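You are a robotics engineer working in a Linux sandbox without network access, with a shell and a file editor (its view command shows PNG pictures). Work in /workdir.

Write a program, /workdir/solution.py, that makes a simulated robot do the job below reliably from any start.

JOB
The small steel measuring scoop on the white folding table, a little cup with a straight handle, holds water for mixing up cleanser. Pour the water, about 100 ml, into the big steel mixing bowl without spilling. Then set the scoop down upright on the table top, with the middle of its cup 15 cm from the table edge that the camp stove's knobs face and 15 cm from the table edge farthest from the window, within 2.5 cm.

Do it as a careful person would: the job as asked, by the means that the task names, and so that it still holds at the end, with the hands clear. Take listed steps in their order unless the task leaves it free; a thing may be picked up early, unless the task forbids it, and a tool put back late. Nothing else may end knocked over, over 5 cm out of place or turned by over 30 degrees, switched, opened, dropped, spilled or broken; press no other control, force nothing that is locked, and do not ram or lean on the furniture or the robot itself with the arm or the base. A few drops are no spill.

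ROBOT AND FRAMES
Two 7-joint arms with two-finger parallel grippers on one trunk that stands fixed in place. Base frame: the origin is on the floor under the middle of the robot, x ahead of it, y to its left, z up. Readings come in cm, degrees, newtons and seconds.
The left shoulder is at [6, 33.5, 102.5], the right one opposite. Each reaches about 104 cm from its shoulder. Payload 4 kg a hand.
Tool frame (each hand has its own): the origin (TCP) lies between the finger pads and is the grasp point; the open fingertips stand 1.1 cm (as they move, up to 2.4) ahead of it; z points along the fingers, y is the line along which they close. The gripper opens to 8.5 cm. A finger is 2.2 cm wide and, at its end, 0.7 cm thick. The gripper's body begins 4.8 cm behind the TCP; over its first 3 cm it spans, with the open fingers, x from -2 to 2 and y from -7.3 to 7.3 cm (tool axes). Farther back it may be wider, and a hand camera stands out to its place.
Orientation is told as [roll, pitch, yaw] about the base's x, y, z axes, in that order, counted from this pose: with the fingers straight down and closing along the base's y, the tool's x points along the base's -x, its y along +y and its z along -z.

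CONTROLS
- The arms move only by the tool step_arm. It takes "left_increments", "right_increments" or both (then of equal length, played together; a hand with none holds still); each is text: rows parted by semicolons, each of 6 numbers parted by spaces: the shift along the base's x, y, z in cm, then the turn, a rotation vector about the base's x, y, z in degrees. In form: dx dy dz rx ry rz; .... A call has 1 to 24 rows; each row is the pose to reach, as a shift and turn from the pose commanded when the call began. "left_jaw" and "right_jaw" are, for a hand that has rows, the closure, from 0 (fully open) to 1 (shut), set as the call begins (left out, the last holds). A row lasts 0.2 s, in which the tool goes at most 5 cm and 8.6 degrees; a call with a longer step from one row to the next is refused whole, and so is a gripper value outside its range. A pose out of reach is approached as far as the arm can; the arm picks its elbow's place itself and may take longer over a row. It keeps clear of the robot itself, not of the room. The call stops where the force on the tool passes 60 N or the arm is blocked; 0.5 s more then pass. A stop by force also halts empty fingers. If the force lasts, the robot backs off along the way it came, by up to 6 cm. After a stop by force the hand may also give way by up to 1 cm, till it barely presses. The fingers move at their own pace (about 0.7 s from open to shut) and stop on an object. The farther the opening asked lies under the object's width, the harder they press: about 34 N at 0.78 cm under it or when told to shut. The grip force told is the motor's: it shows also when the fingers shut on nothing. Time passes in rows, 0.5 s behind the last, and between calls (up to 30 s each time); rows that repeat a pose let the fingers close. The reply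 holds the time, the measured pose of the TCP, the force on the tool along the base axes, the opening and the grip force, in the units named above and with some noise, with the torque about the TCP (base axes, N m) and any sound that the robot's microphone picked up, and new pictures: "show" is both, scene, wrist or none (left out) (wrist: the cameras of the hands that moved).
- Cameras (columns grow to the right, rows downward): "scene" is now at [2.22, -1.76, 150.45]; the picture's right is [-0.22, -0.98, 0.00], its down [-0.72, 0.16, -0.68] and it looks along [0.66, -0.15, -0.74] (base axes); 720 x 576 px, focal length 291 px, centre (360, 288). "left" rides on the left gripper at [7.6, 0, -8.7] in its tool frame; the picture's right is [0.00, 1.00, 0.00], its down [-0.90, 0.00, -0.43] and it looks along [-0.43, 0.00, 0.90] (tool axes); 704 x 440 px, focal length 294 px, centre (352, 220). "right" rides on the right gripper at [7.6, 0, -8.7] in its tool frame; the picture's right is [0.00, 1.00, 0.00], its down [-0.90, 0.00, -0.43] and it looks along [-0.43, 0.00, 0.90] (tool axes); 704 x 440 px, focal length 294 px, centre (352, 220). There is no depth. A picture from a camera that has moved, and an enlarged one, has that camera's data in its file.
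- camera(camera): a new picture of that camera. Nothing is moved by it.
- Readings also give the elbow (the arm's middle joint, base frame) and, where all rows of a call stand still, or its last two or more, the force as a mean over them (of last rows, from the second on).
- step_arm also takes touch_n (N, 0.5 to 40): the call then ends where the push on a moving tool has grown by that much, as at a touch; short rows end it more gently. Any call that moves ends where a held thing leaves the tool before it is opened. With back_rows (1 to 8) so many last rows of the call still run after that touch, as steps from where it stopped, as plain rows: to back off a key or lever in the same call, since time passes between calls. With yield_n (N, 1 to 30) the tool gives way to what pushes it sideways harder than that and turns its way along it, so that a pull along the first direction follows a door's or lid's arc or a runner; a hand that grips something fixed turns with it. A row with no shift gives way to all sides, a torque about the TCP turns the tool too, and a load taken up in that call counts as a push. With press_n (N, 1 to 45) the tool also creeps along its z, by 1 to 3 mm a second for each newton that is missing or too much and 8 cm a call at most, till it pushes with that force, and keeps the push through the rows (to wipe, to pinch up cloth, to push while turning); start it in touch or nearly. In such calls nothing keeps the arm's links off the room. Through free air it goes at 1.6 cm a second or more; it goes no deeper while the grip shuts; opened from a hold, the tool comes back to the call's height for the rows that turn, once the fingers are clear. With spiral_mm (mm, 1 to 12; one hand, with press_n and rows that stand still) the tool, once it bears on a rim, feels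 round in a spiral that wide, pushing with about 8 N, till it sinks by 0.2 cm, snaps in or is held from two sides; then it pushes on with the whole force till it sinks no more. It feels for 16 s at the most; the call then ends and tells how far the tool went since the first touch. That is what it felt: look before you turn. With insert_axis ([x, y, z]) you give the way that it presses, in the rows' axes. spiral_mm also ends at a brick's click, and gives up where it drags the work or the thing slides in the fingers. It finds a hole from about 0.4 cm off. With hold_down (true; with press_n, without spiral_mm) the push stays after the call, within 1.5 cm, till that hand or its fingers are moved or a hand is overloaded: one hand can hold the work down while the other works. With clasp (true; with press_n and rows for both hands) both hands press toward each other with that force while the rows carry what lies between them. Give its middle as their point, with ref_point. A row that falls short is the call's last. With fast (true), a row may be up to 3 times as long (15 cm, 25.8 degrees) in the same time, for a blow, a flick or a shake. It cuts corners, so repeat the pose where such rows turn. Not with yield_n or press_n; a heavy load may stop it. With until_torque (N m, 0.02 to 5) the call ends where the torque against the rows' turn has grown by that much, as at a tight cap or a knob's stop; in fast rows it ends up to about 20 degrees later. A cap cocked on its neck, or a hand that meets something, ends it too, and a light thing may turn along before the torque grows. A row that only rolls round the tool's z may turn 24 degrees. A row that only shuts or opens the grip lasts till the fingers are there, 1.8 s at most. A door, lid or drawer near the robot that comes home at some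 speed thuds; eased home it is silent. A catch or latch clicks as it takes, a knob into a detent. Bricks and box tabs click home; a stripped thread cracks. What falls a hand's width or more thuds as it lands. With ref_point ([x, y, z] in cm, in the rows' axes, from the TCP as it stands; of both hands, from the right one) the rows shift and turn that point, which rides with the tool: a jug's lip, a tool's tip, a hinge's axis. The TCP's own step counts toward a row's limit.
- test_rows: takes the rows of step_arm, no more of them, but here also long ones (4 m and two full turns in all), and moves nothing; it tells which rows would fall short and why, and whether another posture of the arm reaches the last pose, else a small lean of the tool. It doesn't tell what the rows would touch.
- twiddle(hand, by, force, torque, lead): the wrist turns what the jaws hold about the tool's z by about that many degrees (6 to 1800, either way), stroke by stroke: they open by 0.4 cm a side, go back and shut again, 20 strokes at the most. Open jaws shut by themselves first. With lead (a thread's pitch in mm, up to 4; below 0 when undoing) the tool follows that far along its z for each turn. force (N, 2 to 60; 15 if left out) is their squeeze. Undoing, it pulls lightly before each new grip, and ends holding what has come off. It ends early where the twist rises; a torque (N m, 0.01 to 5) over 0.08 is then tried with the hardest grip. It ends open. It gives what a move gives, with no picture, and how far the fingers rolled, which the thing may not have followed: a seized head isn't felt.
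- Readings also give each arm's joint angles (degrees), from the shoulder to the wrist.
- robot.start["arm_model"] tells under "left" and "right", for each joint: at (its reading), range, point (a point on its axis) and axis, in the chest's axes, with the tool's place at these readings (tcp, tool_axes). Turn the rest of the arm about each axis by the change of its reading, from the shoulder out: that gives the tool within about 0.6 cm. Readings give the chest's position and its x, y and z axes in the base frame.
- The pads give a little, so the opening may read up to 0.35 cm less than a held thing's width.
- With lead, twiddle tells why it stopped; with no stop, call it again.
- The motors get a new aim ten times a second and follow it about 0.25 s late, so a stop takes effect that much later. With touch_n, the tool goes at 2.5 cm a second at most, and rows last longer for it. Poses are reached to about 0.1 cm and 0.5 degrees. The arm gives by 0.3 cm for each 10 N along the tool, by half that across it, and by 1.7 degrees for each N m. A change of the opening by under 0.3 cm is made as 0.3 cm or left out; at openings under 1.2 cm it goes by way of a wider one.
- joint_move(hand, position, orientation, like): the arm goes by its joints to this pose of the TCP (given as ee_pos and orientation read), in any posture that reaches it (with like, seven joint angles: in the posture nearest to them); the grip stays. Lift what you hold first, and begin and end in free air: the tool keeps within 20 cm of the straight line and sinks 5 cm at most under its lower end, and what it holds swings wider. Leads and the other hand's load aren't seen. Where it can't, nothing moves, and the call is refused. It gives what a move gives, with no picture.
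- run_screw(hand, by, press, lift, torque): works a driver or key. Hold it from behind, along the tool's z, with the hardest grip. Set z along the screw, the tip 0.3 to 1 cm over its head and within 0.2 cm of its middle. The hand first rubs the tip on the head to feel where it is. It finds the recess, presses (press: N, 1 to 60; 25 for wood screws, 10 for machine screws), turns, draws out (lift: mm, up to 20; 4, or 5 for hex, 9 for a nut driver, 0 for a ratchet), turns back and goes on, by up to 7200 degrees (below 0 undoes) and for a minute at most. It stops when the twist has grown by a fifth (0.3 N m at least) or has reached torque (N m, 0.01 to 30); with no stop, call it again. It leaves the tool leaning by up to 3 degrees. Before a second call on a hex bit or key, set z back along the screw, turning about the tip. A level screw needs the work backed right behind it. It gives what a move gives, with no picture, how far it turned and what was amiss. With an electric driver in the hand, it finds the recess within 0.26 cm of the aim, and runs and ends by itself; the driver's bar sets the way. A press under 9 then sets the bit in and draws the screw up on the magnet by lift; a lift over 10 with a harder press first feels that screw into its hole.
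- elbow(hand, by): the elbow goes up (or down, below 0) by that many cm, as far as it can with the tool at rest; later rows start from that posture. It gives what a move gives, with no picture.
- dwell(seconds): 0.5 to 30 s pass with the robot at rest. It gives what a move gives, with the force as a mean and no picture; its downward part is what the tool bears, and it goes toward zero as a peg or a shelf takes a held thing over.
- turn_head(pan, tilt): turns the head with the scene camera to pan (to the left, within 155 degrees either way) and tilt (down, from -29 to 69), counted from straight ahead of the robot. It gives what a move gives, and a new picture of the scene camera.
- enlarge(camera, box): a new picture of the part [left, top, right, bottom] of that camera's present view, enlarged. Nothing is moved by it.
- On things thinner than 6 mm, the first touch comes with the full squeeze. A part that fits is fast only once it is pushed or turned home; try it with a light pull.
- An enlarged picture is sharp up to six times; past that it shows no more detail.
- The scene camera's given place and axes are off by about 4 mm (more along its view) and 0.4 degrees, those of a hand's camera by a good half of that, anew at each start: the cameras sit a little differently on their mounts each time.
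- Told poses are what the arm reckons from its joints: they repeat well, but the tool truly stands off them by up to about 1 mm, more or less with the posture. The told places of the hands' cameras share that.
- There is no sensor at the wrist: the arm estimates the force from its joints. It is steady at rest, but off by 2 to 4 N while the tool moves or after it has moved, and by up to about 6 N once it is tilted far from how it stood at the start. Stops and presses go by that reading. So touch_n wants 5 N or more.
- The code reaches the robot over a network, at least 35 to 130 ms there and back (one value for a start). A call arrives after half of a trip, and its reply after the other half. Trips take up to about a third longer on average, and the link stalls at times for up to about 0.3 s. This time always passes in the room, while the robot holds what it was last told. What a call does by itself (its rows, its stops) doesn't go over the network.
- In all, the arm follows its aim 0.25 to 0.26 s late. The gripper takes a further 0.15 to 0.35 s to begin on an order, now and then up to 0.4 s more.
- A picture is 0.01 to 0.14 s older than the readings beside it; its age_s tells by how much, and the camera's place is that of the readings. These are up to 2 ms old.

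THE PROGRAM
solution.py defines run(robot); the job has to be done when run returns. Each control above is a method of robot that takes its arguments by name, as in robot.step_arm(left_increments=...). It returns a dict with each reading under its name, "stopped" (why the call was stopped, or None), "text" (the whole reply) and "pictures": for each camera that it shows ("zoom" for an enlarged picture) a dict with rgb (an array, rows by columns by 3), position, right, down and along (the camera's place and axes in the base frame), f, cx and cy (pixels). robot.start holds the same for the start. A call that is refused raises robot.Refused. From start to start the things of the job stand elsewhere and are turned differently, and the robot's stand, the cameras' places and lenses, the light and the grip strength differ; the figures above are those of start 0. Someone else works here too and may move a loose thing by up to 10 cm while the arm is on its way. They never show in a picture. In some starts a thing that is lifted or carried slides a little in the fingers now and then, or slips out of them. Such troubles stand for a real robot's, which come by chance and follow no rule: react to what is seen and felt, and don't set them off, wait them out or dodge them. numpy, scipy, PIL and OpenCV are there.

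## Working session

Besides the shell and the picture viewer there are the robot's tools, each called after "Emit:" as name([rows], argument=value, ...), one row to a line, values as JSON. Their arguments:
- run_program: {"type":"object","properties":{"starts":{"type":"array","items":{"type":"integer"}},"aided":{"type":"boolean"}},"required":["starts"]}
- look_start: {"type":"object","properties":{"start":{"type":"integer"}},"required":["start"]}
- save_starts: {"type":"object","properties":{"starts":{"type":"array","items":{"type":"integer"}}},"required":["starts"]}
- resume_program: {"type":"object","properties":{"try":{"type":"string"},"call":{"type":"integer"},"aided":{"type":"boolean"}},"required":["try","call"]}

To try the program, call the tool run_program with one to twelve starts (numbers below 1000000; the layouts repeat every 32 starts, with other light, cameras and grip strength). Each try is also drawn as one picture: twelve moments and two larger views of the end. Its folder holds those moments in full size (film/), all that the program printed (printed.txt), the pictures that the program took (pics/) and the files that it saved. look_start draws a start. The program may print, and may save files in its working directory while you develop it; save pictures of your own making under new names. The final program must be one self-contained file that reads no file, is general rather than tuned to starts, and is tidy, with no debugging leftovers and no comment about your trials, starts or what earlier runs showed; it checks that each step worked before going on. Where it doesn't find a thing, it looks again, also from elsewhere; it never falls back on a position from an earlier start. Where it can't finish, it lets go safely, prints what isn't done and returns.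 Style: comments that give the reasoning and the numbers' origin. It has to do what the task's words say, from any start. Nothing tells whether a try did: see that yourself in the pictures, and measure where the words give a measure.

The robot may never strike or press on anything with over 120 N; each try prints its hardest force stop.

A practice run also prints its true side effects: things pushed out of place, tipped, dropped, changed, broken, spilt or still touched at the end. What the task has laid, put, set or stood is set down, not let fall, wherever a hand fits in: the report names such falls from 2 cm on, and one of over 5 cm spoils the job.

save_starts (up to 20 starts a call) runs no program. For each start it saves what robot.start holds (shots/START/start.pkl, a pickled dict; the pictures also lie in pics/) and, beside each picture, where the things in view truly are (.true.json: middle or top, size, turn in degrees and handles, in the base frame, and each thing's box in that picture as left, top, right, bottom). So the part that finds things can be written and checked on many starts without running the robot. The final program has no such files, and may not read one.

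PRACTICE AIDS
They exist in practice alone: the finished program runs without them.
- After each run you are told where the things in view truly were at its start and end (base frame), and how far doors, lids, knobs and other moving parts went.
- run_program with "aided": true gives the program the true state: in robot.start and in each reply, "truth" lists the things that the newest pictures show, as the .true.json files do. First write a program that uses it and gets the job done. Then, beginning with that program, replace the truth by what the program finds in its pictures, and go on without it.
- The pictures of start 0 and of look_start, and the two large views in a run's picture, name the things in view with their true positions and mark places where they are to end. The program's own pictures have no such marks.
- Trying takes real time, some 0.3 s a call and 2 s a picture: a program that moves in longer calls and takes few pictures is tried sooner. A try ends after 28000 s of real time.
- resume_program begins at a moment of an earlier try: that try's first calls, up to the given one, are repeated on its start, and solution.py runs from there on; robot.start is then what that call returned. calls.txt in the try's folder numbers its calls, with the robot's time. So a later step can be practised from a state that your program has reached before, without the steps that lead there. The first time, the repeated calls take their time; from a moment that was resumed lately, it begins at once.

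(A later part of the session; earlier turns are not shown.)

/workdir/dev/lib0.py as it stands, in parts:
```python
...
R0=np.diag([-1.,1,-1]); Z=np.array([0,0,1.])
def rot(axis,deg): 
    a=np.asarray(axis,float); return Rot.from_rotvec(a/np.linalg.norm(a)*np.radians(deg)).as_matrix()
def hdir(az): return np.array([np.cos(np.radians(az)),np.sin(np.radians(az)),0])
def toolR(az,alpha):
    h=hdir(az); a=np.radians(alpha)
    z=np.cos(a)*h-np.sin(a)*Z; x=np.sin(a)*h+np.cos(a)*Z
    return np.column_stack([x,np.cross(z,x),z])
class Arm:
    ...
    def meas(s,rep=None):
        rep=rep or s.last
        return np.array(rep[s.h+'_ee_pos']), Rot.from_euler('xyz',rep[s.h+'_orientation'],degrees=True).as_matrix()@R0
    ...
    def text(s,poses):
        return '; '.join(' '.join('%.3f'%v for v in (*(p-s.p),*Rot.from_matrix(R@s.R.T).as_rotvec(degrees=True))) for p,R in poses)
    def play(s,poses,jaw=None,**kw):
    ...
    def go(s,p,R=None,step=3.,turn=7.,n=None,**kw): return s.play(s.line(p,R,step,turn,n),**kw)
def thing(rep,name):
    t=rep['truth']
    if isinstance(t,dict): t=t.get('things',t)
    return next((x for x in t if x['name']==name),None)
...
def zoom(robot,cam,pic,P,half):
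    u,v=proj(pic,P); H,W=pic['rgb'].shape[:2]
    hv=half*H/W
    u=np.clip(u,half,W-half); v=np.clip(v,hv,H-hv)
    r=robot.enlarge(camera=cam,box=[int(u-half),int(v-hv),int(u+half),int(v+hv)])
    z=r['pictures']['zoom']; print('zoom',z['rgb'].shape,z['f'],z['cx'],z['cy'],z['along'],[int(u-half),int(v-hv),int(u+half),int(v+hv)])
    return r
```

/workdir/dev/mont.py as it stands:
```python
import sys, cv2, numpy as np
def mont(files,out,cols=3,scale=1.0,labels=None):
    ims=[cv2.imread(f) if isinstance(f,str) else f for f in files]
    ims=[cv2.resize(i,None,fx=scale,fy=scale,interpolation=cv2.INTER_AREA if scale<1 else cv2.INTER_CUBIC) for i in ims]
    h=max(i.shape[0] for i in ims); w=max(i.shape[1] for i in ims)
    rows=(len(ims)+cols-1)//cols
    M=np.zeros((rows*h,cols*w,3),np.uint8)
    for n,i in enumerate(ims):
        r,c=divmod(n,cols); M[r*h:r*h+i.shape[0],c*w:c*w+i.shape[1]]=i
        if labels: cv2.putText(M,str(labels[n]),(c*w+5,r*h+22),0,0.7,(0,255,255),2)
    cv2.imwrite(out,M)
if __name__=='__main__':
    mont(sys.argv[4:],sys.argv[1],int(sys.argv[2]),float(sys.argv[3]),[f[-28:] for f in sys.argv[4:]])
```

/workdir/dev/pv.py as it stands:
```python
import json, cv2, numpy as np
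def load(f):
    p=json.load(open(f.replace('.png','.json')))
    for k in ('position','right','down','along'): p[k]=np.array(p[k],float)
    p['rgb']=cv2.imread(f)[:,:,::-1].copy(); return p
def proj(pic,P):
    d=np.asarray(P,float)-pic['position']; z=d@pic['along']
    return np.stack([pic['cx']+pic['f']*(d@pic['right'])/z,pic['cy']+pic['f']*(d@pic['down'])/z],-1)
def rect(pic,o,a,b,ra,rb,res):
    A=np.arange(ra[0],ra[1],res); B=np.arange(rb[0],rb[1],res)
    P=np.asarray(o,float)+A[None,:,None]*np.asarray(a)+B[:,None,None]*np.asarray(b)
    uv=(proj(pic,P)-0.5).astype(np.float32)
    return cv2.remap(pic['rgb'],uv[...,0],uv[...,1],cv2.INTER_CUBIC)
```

Emit:
run_program(starts=[12,16], aided=true)

```text
start 12: the program ran to its end; ended at 464 s after 249 calls; force stops 0; side effects: none; picture: runs/005_start12/film.png
truly, at the start (base frame, cm): measuring cup middle [70.7, 2.0, 76.6], turned 135.0 degrees; steel mixing bowl middle [86.2, -20.9, 77.9], turned -45.0 degrees; glass pot lid middle [82.9, 34.4, 103.9], turned -97.0 degrees; left burner knob middle [75.4, 18.9, 78.8], turned to 0.0 degrees (shut 0.0, open 160.0); left wind shield middle [73.1, 50.9, 90.1], turned to 0.0 degrees (shut 90.0, open 0.0); stock pot middle [83.0, 34.3, 92.0], turned -45.0 degrees; berry skin middle [56.2, 1.3, 74.2], turned -5.0 degrees
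truly, at the end (base frame, cm): measuring cup middle [71.2, 3.5, 76.6], turned 137.0 degrees; steel mixing bowl middle [86.2, -20.9, 77.9], turned -45.0 degrees; igniter button middle [82.0, 12.7, 79.2], slid to -0.0 (shut 0.0, open 0.6); right burner knob middle [88.2, 6.1, 78.8], turned to 0.0 degrees (shut 0.0, open 160.0); left burner knob middle [75.4, 18.9, 78.8], turned to 0.0 degrees (shut 0.0, open 160.0); shop towel middle [88.2, -16.4, 74.0], its own corners [[69.9, -15.7, 74.1], [89.0, -34.8, 74.2], [106.6, -17.1, 74.1], [87.5, 2.0, 74.1]], 100% lying open; stove grate middle [90.0, 27.3, 81.4], turned -45.0 degrees; camp stove middle [90.4, 26.7, 78.6], turned -45.0 degrees; stock pot middle [83.0, 34.3, 92.0], turned -45.0 degrees; glass pot lid middle [82.9, 34.4, 103.9], turned -97.0 degrees; right wind shield middle [111.7, 11.3, 90.5], turned to 0.0 degrees (shut 90.0, open 0.0)
truly, parts that move: left burner knob turns from 0 (shut) to 160 (open) degrees: 0 at the start, 0 to 0 on the way, 0 at the end; left wind shield turns from 90 (shut) to 0 (open) degrees: 0 at the start, 0 to 0 on the way, 0 at the end; igniter button slides from 0 (shut) to 6 (open) mm: -0 at the start, -0 to -0 on the way, -0 at the end; right burner knob turns from 0 (shut) to 160 (open) degrees: 0 at the start, 0 to 0 on the way, 0 at the end; right wind shield turns from 90 (shut) to 0 (open) degrees: 0 at the start, 0 to 0 on the way, 0 at the end
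 (1.91, 32.1) (0, 76.0) (0, 76.0)
== 35 7.1 -0.6 (1.79, 30.9) (0, 76.0) (0, 76.0)
== 35 6.8 0.8 (1.77, 31.5) (0, 76.0) (0, 76.0)
None {'name': 'measuring cup', 'centre': [71.0, 3.6, 76.6], 'size': [16.5, 7.8, 5.2], 'yaw': 137.0, 'tilt': 0, 'foot_top_z': [74.0, 79.2], 'handles': [[67.4, 6.9, 79.0]]}
{'name': 'measuring cup', 'centre': [71.0, 3.6, 76.6], 'size': [16.5, 7.8, 5.2], 'yaw': 137.0, 'tilt': 0, 'foot_top_z': [74.0, 79.2], 'handles': [[67.4, 7.0, 79.0]]}
zoom (576, 720, 3) 2005.5 516.0 540.0 [ 0.6084 -0.0552 -0.7917] [274, 198, 394, 294]
== body 90 77.3 0 (7.73, 31.4) (0, 76.0) (0, 76.0)
None {'name': 'measuring cup', 'centre': [71.0, 3.6, 76.6], 'size': [16.5, 7.8, 5.2], 'yaw': 137.0, 'tilt': 0, 'foot_top_z': [74.0, 79.2], 'handles': [[67.4, 7.0, 79.0]]}
{'name': 'measuring cup', 'centre': [71.0, 3.6, 76.6], 'size': [16.5, 7.8, 5.2], 'yaw': 137.0, 'tilt': 0, 'foot_top_z': [74.0, 79.2], 'handles': [[67.4, 6.9, 79.0]]}
zoom (576, 720, 3) 2005.5 516.0 540.0 [ 0.6084 -0.0552 -0.7917] [274, 198, 394, 294]
== body 65 77.3 0 (7.73, 31.1) (0, 76.0) (0, 76.0)
None {'name': 'measuring cup', 'centre': [71.0, 3.6, 76.6], 'size': [16.5, 7.8, 5.2], 'yaw': 137.0, 'tilt': 0, 'foot_top_z': [74.0, 79.2], 'handles': [[67.4, 6.9, 79.0]]}
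{'name': 'measuring cup', 'centre': [71.0, 3.6, 76.6], 'size': [16.5, 7.8, 5.2], 'yaw': 137.0, 'tilt': 0, 'foot_top_z': [74.0, 79.2], 'handles': [[67.5, 6.9, 79.0]]}
zoom (576, 720, 3) 2005.5 534.0 528.0 [ 0.6084 -0.0552 -0.7917] [271, 200, 391, 296]
== body 65 77.3 1.0 (7.68, 31.7) (0, 76.0) (0, 76.0)
None {'name': 'measuring cup', 'centre': [71.0, 3.6, 76.6], 'size': [16.5, 7.8, 5.2], 'yaw': 137.0, 'tilt': 0, 'foot_top_z': [74.0, 79.2], 'handles': [[67.4, 6.9, 79.0]]}
{'name': 'measuring cup', 'centre': [71.0, 3.6, 76.6], 'size': [16.5, 7.8, 5.2], 'yaw': 137.0, 'tilt': 0, 'foot_top_z': [74.0, 79.2], 'handles': [[67.4, 6.9, 79.0]]}
zoom (576, 720, 3) 2005.5 528.0 540.0 [ 0.6084 -0.0552 -0.7917] [272, 198, 392, 294]
== body 55 77.5 0.5 (7.75, 31.6) (0, 76.0) (0, 75.9)
None {'name': 'measuring cup', 'centre': [70.9, 3.6, 76.6], 'size': [16.5, 7.8, 5.2], 'yaw': 137.0, 'tilt': 0, 'foot_top_z': [74.0, 79.2], 'handles': [[67.4, 6.9, 79.0]]}
{'name': 'measuring cup', 'centre': [70.9, 3.6, 76.6], 'size': [16.5, 7.8, 5.2], 'yaw': 137.0, 'tilt': 0, 'foot_top_z': [74.0, 79.2], 'handles': [[67.4, 6.9, 79.0]]}
zoom (576, 720, 3) 2005.5 522.0 522.0 [ 0.6083 -0.0552 -0.7918] [273, 201, 393, 297]
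== body 65 76.5 0.5 (7.64, 32.1) (2, 76.1) (2, 76.1)

start 16: the program ran to its end; ended at 466 s after 249 calls; force stops 0; side effects: none; picture: runs/005_start16/film.png
truly, at the start (base frame, cm): measuring cup middle [56.7, 0.6, 76.6], turned 135.0 degrees; steel mixing bowl middle [79.1, -20.8, 77.9], turned -45.0 degrees; berry skin middle [49.1, 1.3, 74.2], turned -5.0 degrees; glass pot lid middle [75.9, 34.5, 103.9], turned -97.0 degrees; left burner knob middle [68.3, 19.0, 78.8], turned to 0.0 degrees (shut 0.0, open 160.0); stock pot middle [75.9, 34.3, 92.0], turned -45.0 degrees; igniter button middle [74.9, 12.7, 79.2], slid to -0.0 (shut 0.0, open 0.6)
truly, at the end (base frame, cm): measuring cup middle [58.7, 1.2, 76.6], turned 134.0 degrees; steel mixing bowl middle [79.1, -20.8, 77.9], turned -45.0 degrees; berry skin middle [49.1, 1.3, 74.2], turned -5.0 degrees; igniter button middle [74.9, 12.7, 79.2], slid to -0.0 (shut 0.0, open 0.6); left burner knob middle [68.3, 19.0, 78.8], turned to 0.0 degrees (shut 0.0, open 160.0); shop towel middle [81.2, -16.4, 74.0], its own corners [[62.8, -15.7, 74.0], [81.9, -34.7, 74.2], [99.6, -17.1, 74.1], [80.5, 2.0, 74.1]], 100% lying open; stove grate middle [82.9, 27.4, 81.4], turned -45.0 degrees; camp stove middle [83.3, 26.8, 78.6], turned -45.0 degrees; stock pot middle [75.9, 34.3, 92.0], turned -45.0 degrees; glass pot lid middle [75.9, 34.5, 103.9], turned -97.0 degrees
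truly, parts that move: left burner knob turns from 0 (shut) to 160 (open) degrees: 0 at the start, 0 to 0 on the way, 0 at the end; igniter button slides from 0 (shut) to 6 (open) mm: -0 at the start, -0 to -0 on the way, -0 at the end; right burner knob turns from 0 (shut) to 160 (open) degrees: 0 at the start, 0 to 0 on the way, 0 at the end
8.8 0 (1.91, 24.3) (1, 75.8) (1, 75.7)
== 35 7.1 -0.6 (1.8, 24.7) (0, 76.0) (0, 76.0)
== 35 6.8 0.8 (1.76, 24.7) (0, 75.9) (0, 75.9)
None {'name': 'measuring cup', 'centre': [58.3, 1.1, 76.6], 'size': [16.5, 7.8, 5.2], 'yaw': 134.0, 'tilt': 0, 'foot_top_z': [74.0, 79.2], 'handles': [[55.0, 4.6, 79.0]]}
{'name': 'measuring cup', 'centre': [58.4, 1.1, 76.6], 'size': [16.5, 7.8, 5.2], 'yaw': 134.0, 'tilt': 0, 'foot_top_z': [74.0, 79.2], 'handles': [[55.0, 4.6, 79.0]]}
zoom (576, 720, 3) 1938.2 240.0 474.0 [ 0.5609  0.0322 -0.8272] [320, 209, 440, 305]
== body 90 77.3 0 (7.7, 25.1) (0, 76.0) (0, 75.9)
None {'name': 'measuring cup', 'centre': [58.4, 1.1, 76.6], 'size': [16.5, 7.8, 5.2], 'yaw': 134.0, 'tilt': 0, 'foot_top_z': [74.0, 79.2], 'handles': [[55.0, 4.6, 79.0]]}
{'name': 'measuring cup', 'centre': [58.5, 1.1, 76.6], 'size': [16.5, 7.8, 5.2], 'yaw': 134.0, 'tilt': 0, 'foot_top_z': [74.0, 79.2], 'handles': [[55.1, 4.6, 79.0]]}
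zoom (576, 720, 3) 1938.2 240.0 474.0 [ 0.5609  0.0322 -0.8272] [320, 209, 440, 305]
== body 65 77.3 0 (7.7, 24.6) (0, 76.0) (0, 75.9)
None {'name': 'measuring cup', 'centre': [58.5, 1.1, 76.6], 'size': [16.5, 7.8, 5.2], 'yaw': 134.0, 'tilt': 0, 'foot_top_z': [74.0, 79.2], 'handles': [[55.1, 4.6, 79.0]]}
{'name': 'measuring cup', 'centre': [58.5, 1.1, 76.6], 'size': [16.5, 7.8, 5.2], 'yaw': 134.0, 'tilt': 0, 'foot_top_z': [74.0, 79.2], 'handles': [[55.2, 4.6, 79.0]]}
zoom (576, 720, 3) 1938.2 258.0 468.0 [ 0.5609  0.0322 -0.8272] [317, 210, 437, 306]
== body 65 77.3 1.0 (7.7, 24.7) (0, 76.0) (0, 75.9)
None {'name': 'measuring cup', 'centre': [58.6, 1.1, 76.6], 'size': [16.5, 7.8, 5.2], 'yaw': 134.0, 'tilt': 0, 'foot_top_z': [74.0, 79.2], 'handles': [[55.2, 4.6, 79.0]]}
{'name': 'measuring cup', 'centre': [58.7, 1.1, 76.6], 'size': [16.5, 7.8, 5.2], 'yaw': 134.0, 'tilt': 0, 'foot_top_z': [74.0, 79.2], 'handles': [[55.3, 4.6, 79.0]]}
zoom (576, 720, 3) 1938.2 246.0 474.0 [ 0.5609  0.0322 -0.8272] [319, 209, 439, 305]
== body 55 77.5 0.5 (7.7, 24.3) (2, 75.7) (2, 75.7)
None {'name': 'measuring cup', 'centre': [58.6, 1.1, 76.6], 'size': [16.5, 7.8, 5.2], 'yaw': 134.0, 'tilt': 0, 'foot_top_z': [74.0, 79.2], 'handles': [[55.2, 4.6, 79.0]]}
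{'name': 'measuring cup', 'centre': [58.7, 1.1, 76.6], 'size': [16.5, 7.8, 5.2], 'yaw': 134.0, 'tilt': 0, 'foot_top_z': [74.0, 79.2], 'handles': [[55.3, 4.6, 79.0]]}
zoom (576, 720, 3) 1938.2 252.0 462.0 [ 0.5609  0.0322 -0.8272] [318, 211, 438, 307]
== body 65 76.5 0.5 (7.78, 23.4) (0, 76.1) (0, 76.1)
```

```bash
cd /workdir; paste <(grep == runs/005_start12/printed.txt) <(grep == runs/005_start16/printed.txt); grep -v == runs/005_start12/printed.txt | cut -c1-220
```

```text
== 90 5.4 0 (1.73, 32.0) (0, 76.0) (0, 75.9)	== 90 5.4 0 (1.73, 24.7) (0, 76.0) (0, 75.9)
== 90 6.4 0 (1.77, 31.5) (3, 75.4) (3, 75.4)	== 90 6.4 0 (1.76, 24.7) (11, 73.9) (11, 73.8)
== 90 7.4 0 (1.84, 32.1) (3, 75.3) (5, 75.0)	== 90 7.4 0 (1.84, 24.4) (0, 74.0) (0, 74.0)
== 90 5.7 -0.6 (1.73, 31.7) (0, 75.9) (1, 75.9)	== 90 5.7 -0.6 (1.73, 24.2) (1, 75.8) (2, 75.6)
== 90 5.4 0.8 (1.73, 31.8) (0, 76.0) (0, 76.0)	== 90 5.4 0.8 (1.73, 24.6) (0, 75.9) (0, 75.9)
== 70 6.0 0 (1.77, 31.8) (4, 75.3) (4, 75.2)	== 70 6.0 0 (1.76, 24.8) (2, 75.6) (3, 75.5)
== 70 7.0 0 (1.79, 31.6) (8, 74.2) (10, 73.9)	== 70 7.0 0 (1.8, 24.7) (11, 73.8) (11, 73.8)
== 70 8.0 0 (1.84, 31.4) (10, 73.9) (10, 73.9)	== 70 8.0 0 (1.84, 24.4) (10, 73.9) (10, 73.9)
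== 70 6.3 -0.6 (1.84, 30.6) (1, 76.0) (1, 76.0)	== 70 6.3 -0.6 (1.76, 24.7) (2, 75.6) (4, 75.2)
== 70 6.0 0.8 (1.77, 31.1) (0, 74.0) (0, 74.0)	== 70 6.0 0.8 (1.76, 24.8) (0, 75.9) (0, 75.9)
== 55 6.4 0 (1.77, 31.7) (0, 75.9) (0, 76.0)	== 55 6.4 0 (1.76, 25.5) (7, 74.6) (7, 74.6)
== 55 7.4 0 (1.79, 31.8) (0, 76.0) (0, 75.9)	== 55 7.4 0 (1.8, 24.6) (0, 76.0) (0, 75.9)
== 55 8.4 0 (1.89, 31.7) (0, 76.0) (0, 76.0)	== 55 8.4 0 (1.87, 24.9) (9, 73.9) (9, 73.9)
== 55 6.7 -0.6 (1.79, 31.0) (1, 76.0) (1, 76.0)	== 55 6.7 -0.6 (1.8, 24.3) (0, 76.0) (0, 76.0)
== 55 6.4 0.8 (1.77, 31.5) (3, 75.3) (4, 75.3)	== 55 6.4 0.8 (1.76, 24.9) (0, 76.0) (0, 76.0)
== 45 6.6 0 (1.79, 31.3) (0, 75.9) (0, 75.9)	== 45 6.6 0 (1.76, 24.4) (3, 75.3) (3, 75.3)
== 45 7.6 0 (1.84, 31.3) (0, 76.0) (0, 75.9)	== 45 7.6 0 (1.84, 25.0) (10, 73.9) (10, 73.9)
== 45 8.6 0 (1.91, 31.6) (0, 75.9) (0, 75.9)	== 45 8.6 0 (1.87, 25.1) (9, 73.9) (9, 73.9)
== 45 6.9 -0.6 (1.79, 31.7) (2, 74.4) (2, 74.4)	== 45 6.9 -0.6 (1.8, 24.1) (0, 76.0) (0, 76.0)
== 45 6.6 0.8 (1.77, 31.7) (0, 75.9) (0, 75.9)	== 45 6.6 0.8 (1.76, 25.2) (0, 76.0) (0, 75.9)
== 35 6.8 0 (1.79, 31.7) (3, 75.5) (3, 75.4)	== 35 6.8 0 (1.8, 24.4) (0, 76.0) (0, 76.0)
== 35 7.8 0 (1.84, 31.4) (1, 76.0) (1, 75.9)	== 35 7.8 0 (1.84, 24.5) (0, 75.9) (0, 76.0)
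== 35 8.8 0 (1.91, 32.1) (0, 76.0) (0, 76.0)	== 35 8.8 0 (1.91, 24.3) (1, 75.8) (1, 75.7)
== 35 7.1 -0.6 (1.79, 30.9) (0, 76.0) (0, 76.0)	== 35 7.1 -0.6 (1.8, 24.7) (0, 76.0) (0, 76.0)
== 35 6.8 0.8 (1.77, 31.5) (0, 76.0) (0, 76.0)	== 35 6.8 0.8 (1.76, 24.7) (0, 75.9) (0, 75.9)
== body 90 77.3 0 (7.73, 31.4) (0, 76.0) (0, 76.0)	== body 90 77.3 0 (7.7, 25.1) (0, 76.0) (0, 75.9)
== body 65 77.3 0 (7.73, 31.1) (0, 76.0) (0, 76.0)	== body 65 77.3 0 (7.7, 24.6) (0, 76.0) (0, 75.9)
== body 65 77.3 1.0 (7.68, 31.7) (0, 76.0) (0, 76.0)	== body 65 77.3 1.0 (7.7, 24.7) (0, 76.0) (0, 75.9)
== body 55 77.5 0.5 (7.75, 31.6) (0, 76.0) (0, 75.9)	== body 55 77.5 0.5 (7.7, 24.3) (2, 75.7) (2, 75.7)
== body 65 76.5 0.5 (7.64, 32.1) (2, 76.1) (2, 76.1)	== body 65 76.5 0.5 (7.78, 23.4) (0, 76.1) (0, 76.1)
None {'name': 'measuring cup', 'centre': [71.0, 3.6, 76.6], 'size': [16.5, 7.8, 5.2], 'yaw': 137.0, 'tilt': 0, 'foot_top_z': [74.0, 79.2], 'handles': [[67.4, 6.9, 79.0]]}
{'name': 'measuring cup', 'centre': [71.0, 3.6, 76.6], 'size': [16.5, 7.8, 5.2], 'yaw': 137.0, 'tilt': 0, 'foot_top_z': [74.0, 79.2], 'handles': [[67.4, 7.0, 79.0]]}
zoom (576, 720, 3) 2005.5 516.0 540.0 [ 0.6084 -0.0552 -0.7917] [274, 198, 394, 294]
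None {'name': 'measuring cup', 'centre': [71.0, 3.6, 76.6], 'size': [16.5, 7.8, 5.2], 'yaw': 137.0, 'tilt': 0, 'foot_top_z': [74.0, 79.2], 'handles': [[67.4, 7.0, 79.0]]}
{'name': 'measuring cup', 'centre': [71.0, 3.6, 76.6], 'size': [16.5, 7.8, 5.2], 'yaw': 137.0, 'tilt': 0, 'foot_top_z': [74.0, 79.2], 'handles': [[67.4, 6.9, 79.0]]}
zoom (576, 720, 3) 2005.5 516.0 540.0 [ 0.6084 -0.0552 -0.7917] [274, 198, 394, 294]
None {'name': 'measuring cup', 'centre': [71.0, 3.6, 76.6], 'size': [16.5, 7.8, 5.2], 'yaw': 137.0, 'tilt': 0, 'foot_top_z': [74.0, 79.2], 'handles': [[67.4, 6.9, 79.0]]}
{'name': 'measuring cup', 'centre': [71.0, 3.6, 76.6], 'size': [16.5, 7.8, 5.2], 'yaw': 137.0, 'tilt': 0, 'foot_top_z': [74.0, 79.2], 'handles': [[67.5, 6.9, 79.0]]}
zoom (576, 720, 3) 2005.5 534.0 528.0 [ 0.6084 -0.0552 -0.7917] [271, 200, 391, 296]
None {'name': 'measuring cup', 'centre': [71.0, 3.6, 76.6], 'size': [16.5, 7.8, 5.2], 'yaw': 137.0, 'tilt': 0, 'foot_top_z': [74.0, 79.2], 'handles': [[67.4, 6.9, 79.0]]}
{'name': 'measuring cup', 'centre': [71.0, 3.6, 76.6], 'size': [16.5, 7.8, 5.2], 'yaw': 137.0, 'tilt': 0, 'foot_top_z': [74.0, 79.2], 'handles': [[67.4, 6.9, 79.0]]}
zoom (576, 720, 3) 2005.5 528.0 540.0 [ 0.6084 -0.0552 -0.7917] [272, 198, 392, 294]
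None {'name': 'measuring cup', 'centre': [70.9, 3.6, 76.6], 'size': [16.5, 7.8, 5.2], 'yaw': 137.0, 'tilt': 0, 'foot_top_z': [74.0, 79.2], 'handles': [[67.4, 6.9, 79.0]]}
{'name': 'measuring cup', 'centre': [70.9, 3.6, 76.6], 'size': [16.5, 7.8, 5.2], 'yaw': 137.0, 'tilt': 0, 'foot_top_z': [74.0, 79.2], 'handles': [[67.4, 6.9, 79.0]]}
zoom (576, 720, 3) 2005.5 522.0 522.0 [ 0.6083 -0.0552 -0.7918] [273, 201, 393, 297]
```

```bash
cd /workdir/runs/005_start12/pics; ls; F=$(ls *_left.png | tail -n +2 | sed -n '4,6p;10,12p'); G=$(ls *_zoom.png); python3 ../../../dev/mont.py ../../../dev/m1.png 3 0.9 $F $G
```

```text
000_left.json
000_left.png
000_right.json
000_right.png
000_scene.json
000_scene.png
242_left.json
242_left.png
243_left.json
243_left.png
244_left.json
244_left.png
245_scene.json
245_scene.png
246_zoom.json
246_zoom.png
251_left.json
251_left.png
252_left.json
252_left.png
253_left.json
253_left.png
254_scene.json
254_scene.png
255_zoom.json
255_zoom.png
260_left.json
260_left.png
261_left.json
261_left.png
262_left.json
262_left.png
263_scene.json
263_scene.png
264_zoom.json
264_zoom.png
269_left.json
269_left.png
270_left.json
270_left.png
271_left.json
271_left.png
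272_scene.json
272_scene.png
273_zoom.json
273_zoom.png
278_left.json
278_left.png
279_left.json
279_left.png
280_left.json
280_left.png
281_scene.json
281_scene.png
282_zoom.json
282_zoom.png
```

View /workdir/dev/m1.png

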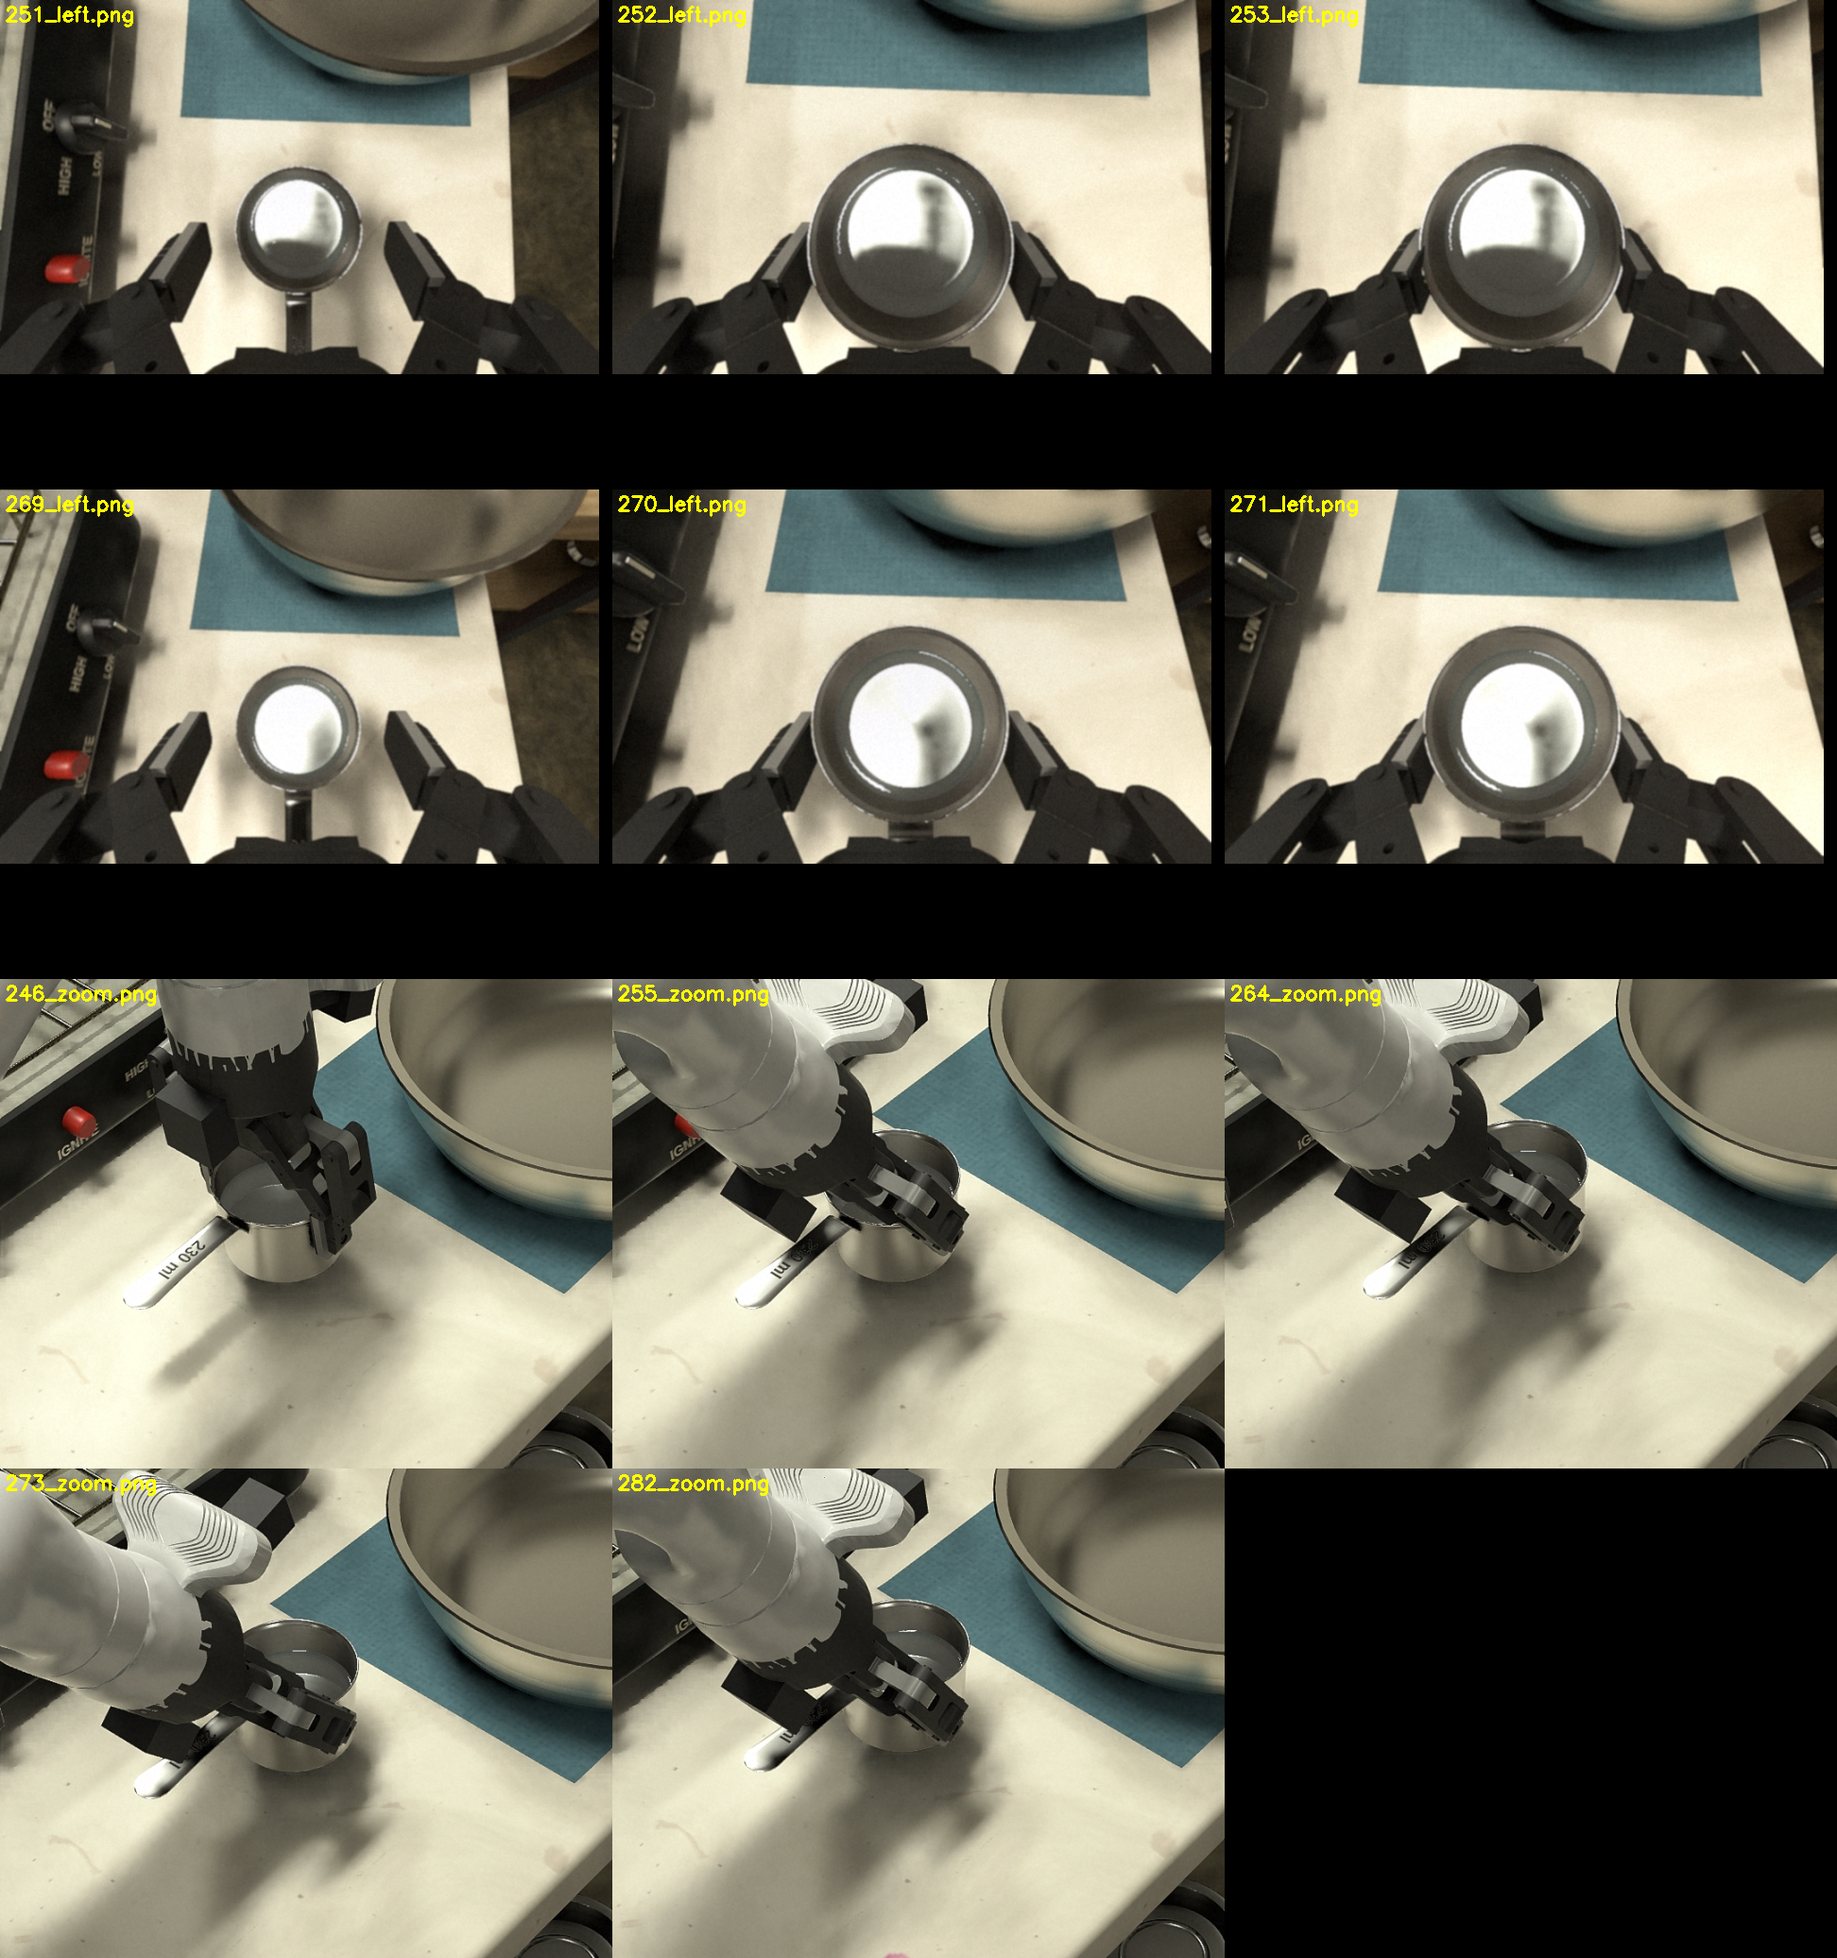

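```bash
cd /workdir; python3 - <<'E'
import sys; sys.path.insert(0,'dev')
from pv import *
from mont import mont
u=np.array([.7071,-.7071,0]); v=np.array([.7071,.7071,0])
out=[]
def grid(im,res,ra,rb):
    for a in range(ra[0],ra[1],10):
        for b in range(rb[0],rb[1],10):
            q=(int((a-ra[0])/res),int((b-rb[0])/res)); cv2.circle(im,q,2,(0,255,0),-1)
    return im
for f,z in (('runs/003_start0/pics/005_scene.png',74),('shots/0/pics/000_left.png',74),('shots/0/pics/000_right.png',74),('runs/003_start0/pics/005_scene.png',90),('shots/0/pics/000_left.png',90),('shots/0/pics/000_right.png',90)):
    p=load(f)
    o=np.array([28.3,14.2,z])
    im=rect(p,o,u,-v,(-10,110),(-90,50),0.2)[:,:,::-1].copy()
    out.append(grid(im,0.2,(-10,110),(-90,50)))
mont(out,'dev/m1.png',3)
E
```

```text
(no output)
```

View /workdir/dev/m1.png

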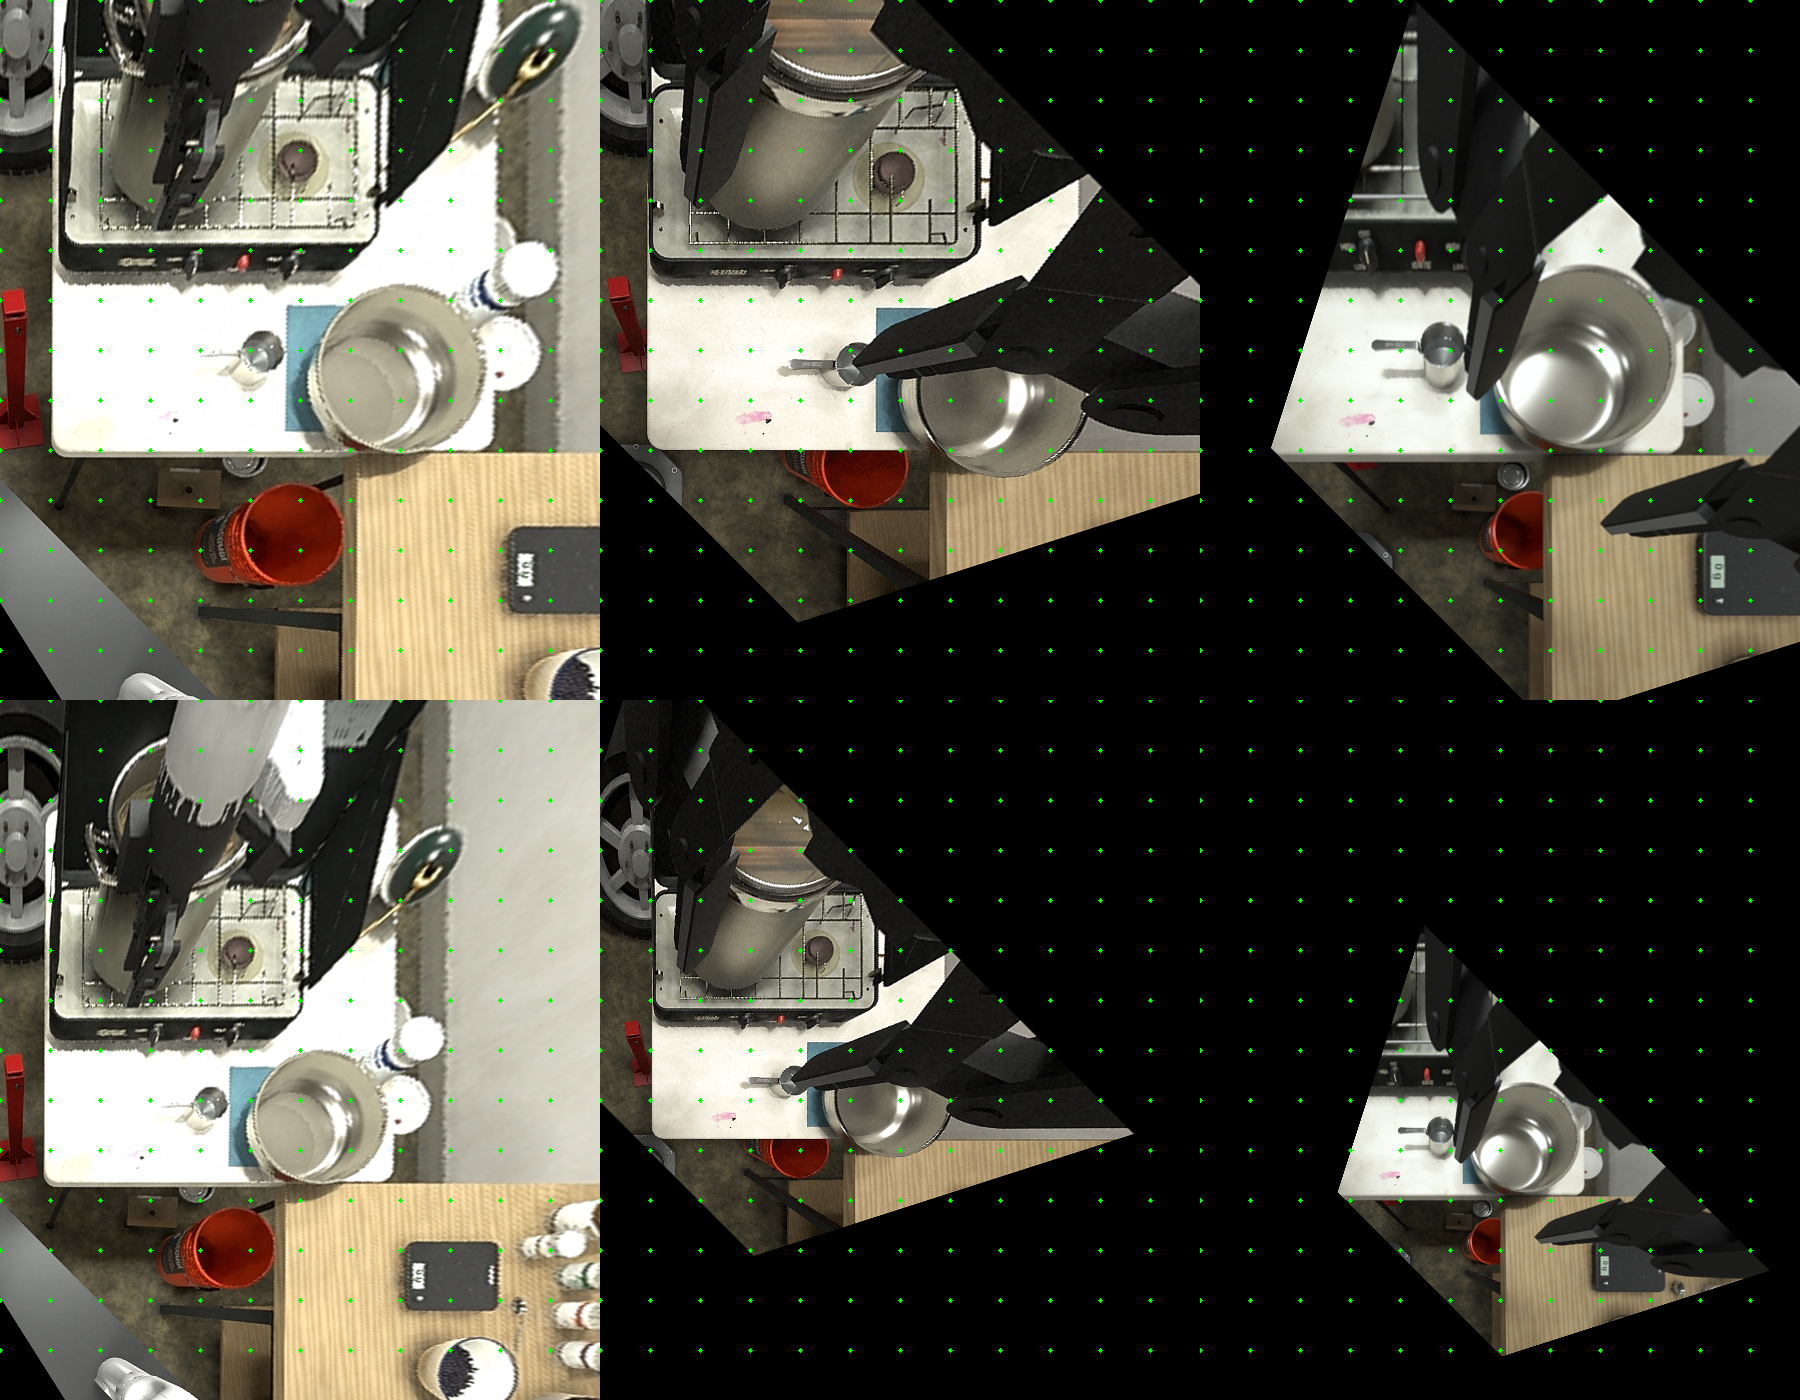

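```bash
cd /workdir; cat >> dev/lib0.py <<'E'
def az_of(v): return np.degrees(np.arctan2(v[1],v[0]))
def wrap(a): return (a+180)%360-180
def pour_pose(al,off,phi,th,yaw,lip):
    """off: TCP in cup frame (origin rim centre)"""
    d=hdir(phi); Rc=rot(Z,yaw)@rot(np.cross(Z,d),th)
    c=lip-Rc@(3.9*d)
    return c+Rc@off, Rc@toolR(0,al)
def pour_path(al,off,phi,psi0,psi1,lipxy,ths,way=0):
    zt=pour_pose(al,off,phi,105,0,np.zeros(3))[1][:,2]
    a=az_of(zt)
    if way>0 and a>0: a-=360
    if way<0 and a<0: a+=360
    y1=psi1-a
    out=[]
    for th in ths:
        z=np.interp(th,[0,35,70,105],[89,88,86.5,87])
        out.append(pour_pose(al,off,phi,th,psi0+(y1-psi0)*th/105,np.array([*lipxy,z])))
    return out
def inhand(A,rep):
    c=thing(rep,'measuring cup'); b=thing(rep,'steel mixing bowl')
    if not c: print('   no cup'); return
    p,R=A.meas(rep)
    print('   cup',c['centre'],c['yaw'],'tilt',c['tilt'],c['foot_top_z'],'in hand',np.round(R.T@(np.array(c['centre'])-p),1),np.round(R.T@(np.array(c['handles'][0])-p),1),'elbow',rep[A.h+'_elbow'],'bowl',b and b['centre'],{k:v for k,v in c.items() if k not in ('name','centre','yaw','tilt','foot_top_z','size','handles')})
E
cat dev/lib0.py > solution.py; cat >> solution.py <<'E'
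def run(robot):
    st=robot.start
    L=Arm(robot,'left'); A=Arm(robot,'right')
    L.go([30,48,118])
    A.go([45,-12,105],rot(Z,-100)@R0)
    rep=A.go([48,-5,100],toolR(45,65),show='wrist')
    c=thing(rep,'measuring cup'); b=thing(rep,'steel mixing bowl')
    h=hdir(c['yaw']-180)
    cup=np.array(c['centre'])+4.3*h; cup[2]=79.2
    bowl=np.array(b['centre'])
    psi,al=75,55
    R=toolR(psi,al); off=np.array([-0.3,0,-2.0]); g=cup+rot(Z,psi)@off
    inhand(A,A.go(g+7*Z,R,show='wrist'))
    inhand(A,A.go(g,R,step=1,touch_n=8,show='both'))
    inhand(A,A.play([(A.p,A.R)]*2,jaw=1.0,show='wrist'))
    inhand(A,A.go(g+2*Z,R,step=0.6))
    inhand(A,A.go(g+10*Z,R,step=1.5))
    sh=az_of(bowl-np.array([6,-33.5,0]))
    P=pour_path(al,off,-45,sh,sh,bowl[:2],[0])
    inhand(A,A.go(*P[0],step=2.5,turn=5,show='both'))
    ths=np.arange(0,106,7.5)
    for phi,way in ((-60,0),(-45,0),(-30,0),(-15,0),(-15,1),(30,0),(45,0)):
        for d1 in (-30,0,30,50):
            P=pour_path(al,off,phi,sh,sh+d1,bowl[:2],ths,way)
            print(phi,way,d1,robot.test_rows(right_increments=A.text(P))['text'])
    ths=np.arange(1.5,105.1,1.5)
    P=pour_path(al,off,-45,sh,sh+30,bowl[:2],ths)
    for i in range(0,70,10):
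        rep=A.play(P[i:i+10],show='both'); inhand(A,rep)
        if i in (30,40,60): zoom(robot,'scene',rep['pictures']['scene'],[*bowl[:2],85],80)
    inhand(A,robot.dwell(seconds=2))
    B=P[::-2]+pour_path(al,off,-45,sh,sh+30,bowl[:2],[0])
    inhand(A,A.play(B,show='both'))
    zoom(robot,'scene',A.last['pictures']['scene'],[*bowl[:2],78],80)
    goal=np.array([49.5,14.2,79.2])+np.array(thing(st,'glass pot lid')['centre'])*[1,1,0]-[75.9,34.5,0]
    g=goal+rot(Z,psi)@off
    inhand(A,A.go(g+10*Z,R,show='wrist'))
    inhand(A,A.go(g+1*Z,R,step=1.5))
    inhand(A,A.go(g-0.1*Z,R,step=0.3,touch_n=6,show='wrist'))
    inhand(A,A.play([(A.p,A.R)]*2,jaw=0))
    inhand(A,A.go(g+15*Z,R,step=1.5,show='both'))
    zoom(robot,'scene',A.last['pictures']['scene'],[*bowl[:2],78],80)
E
```

```text
(no output)
```

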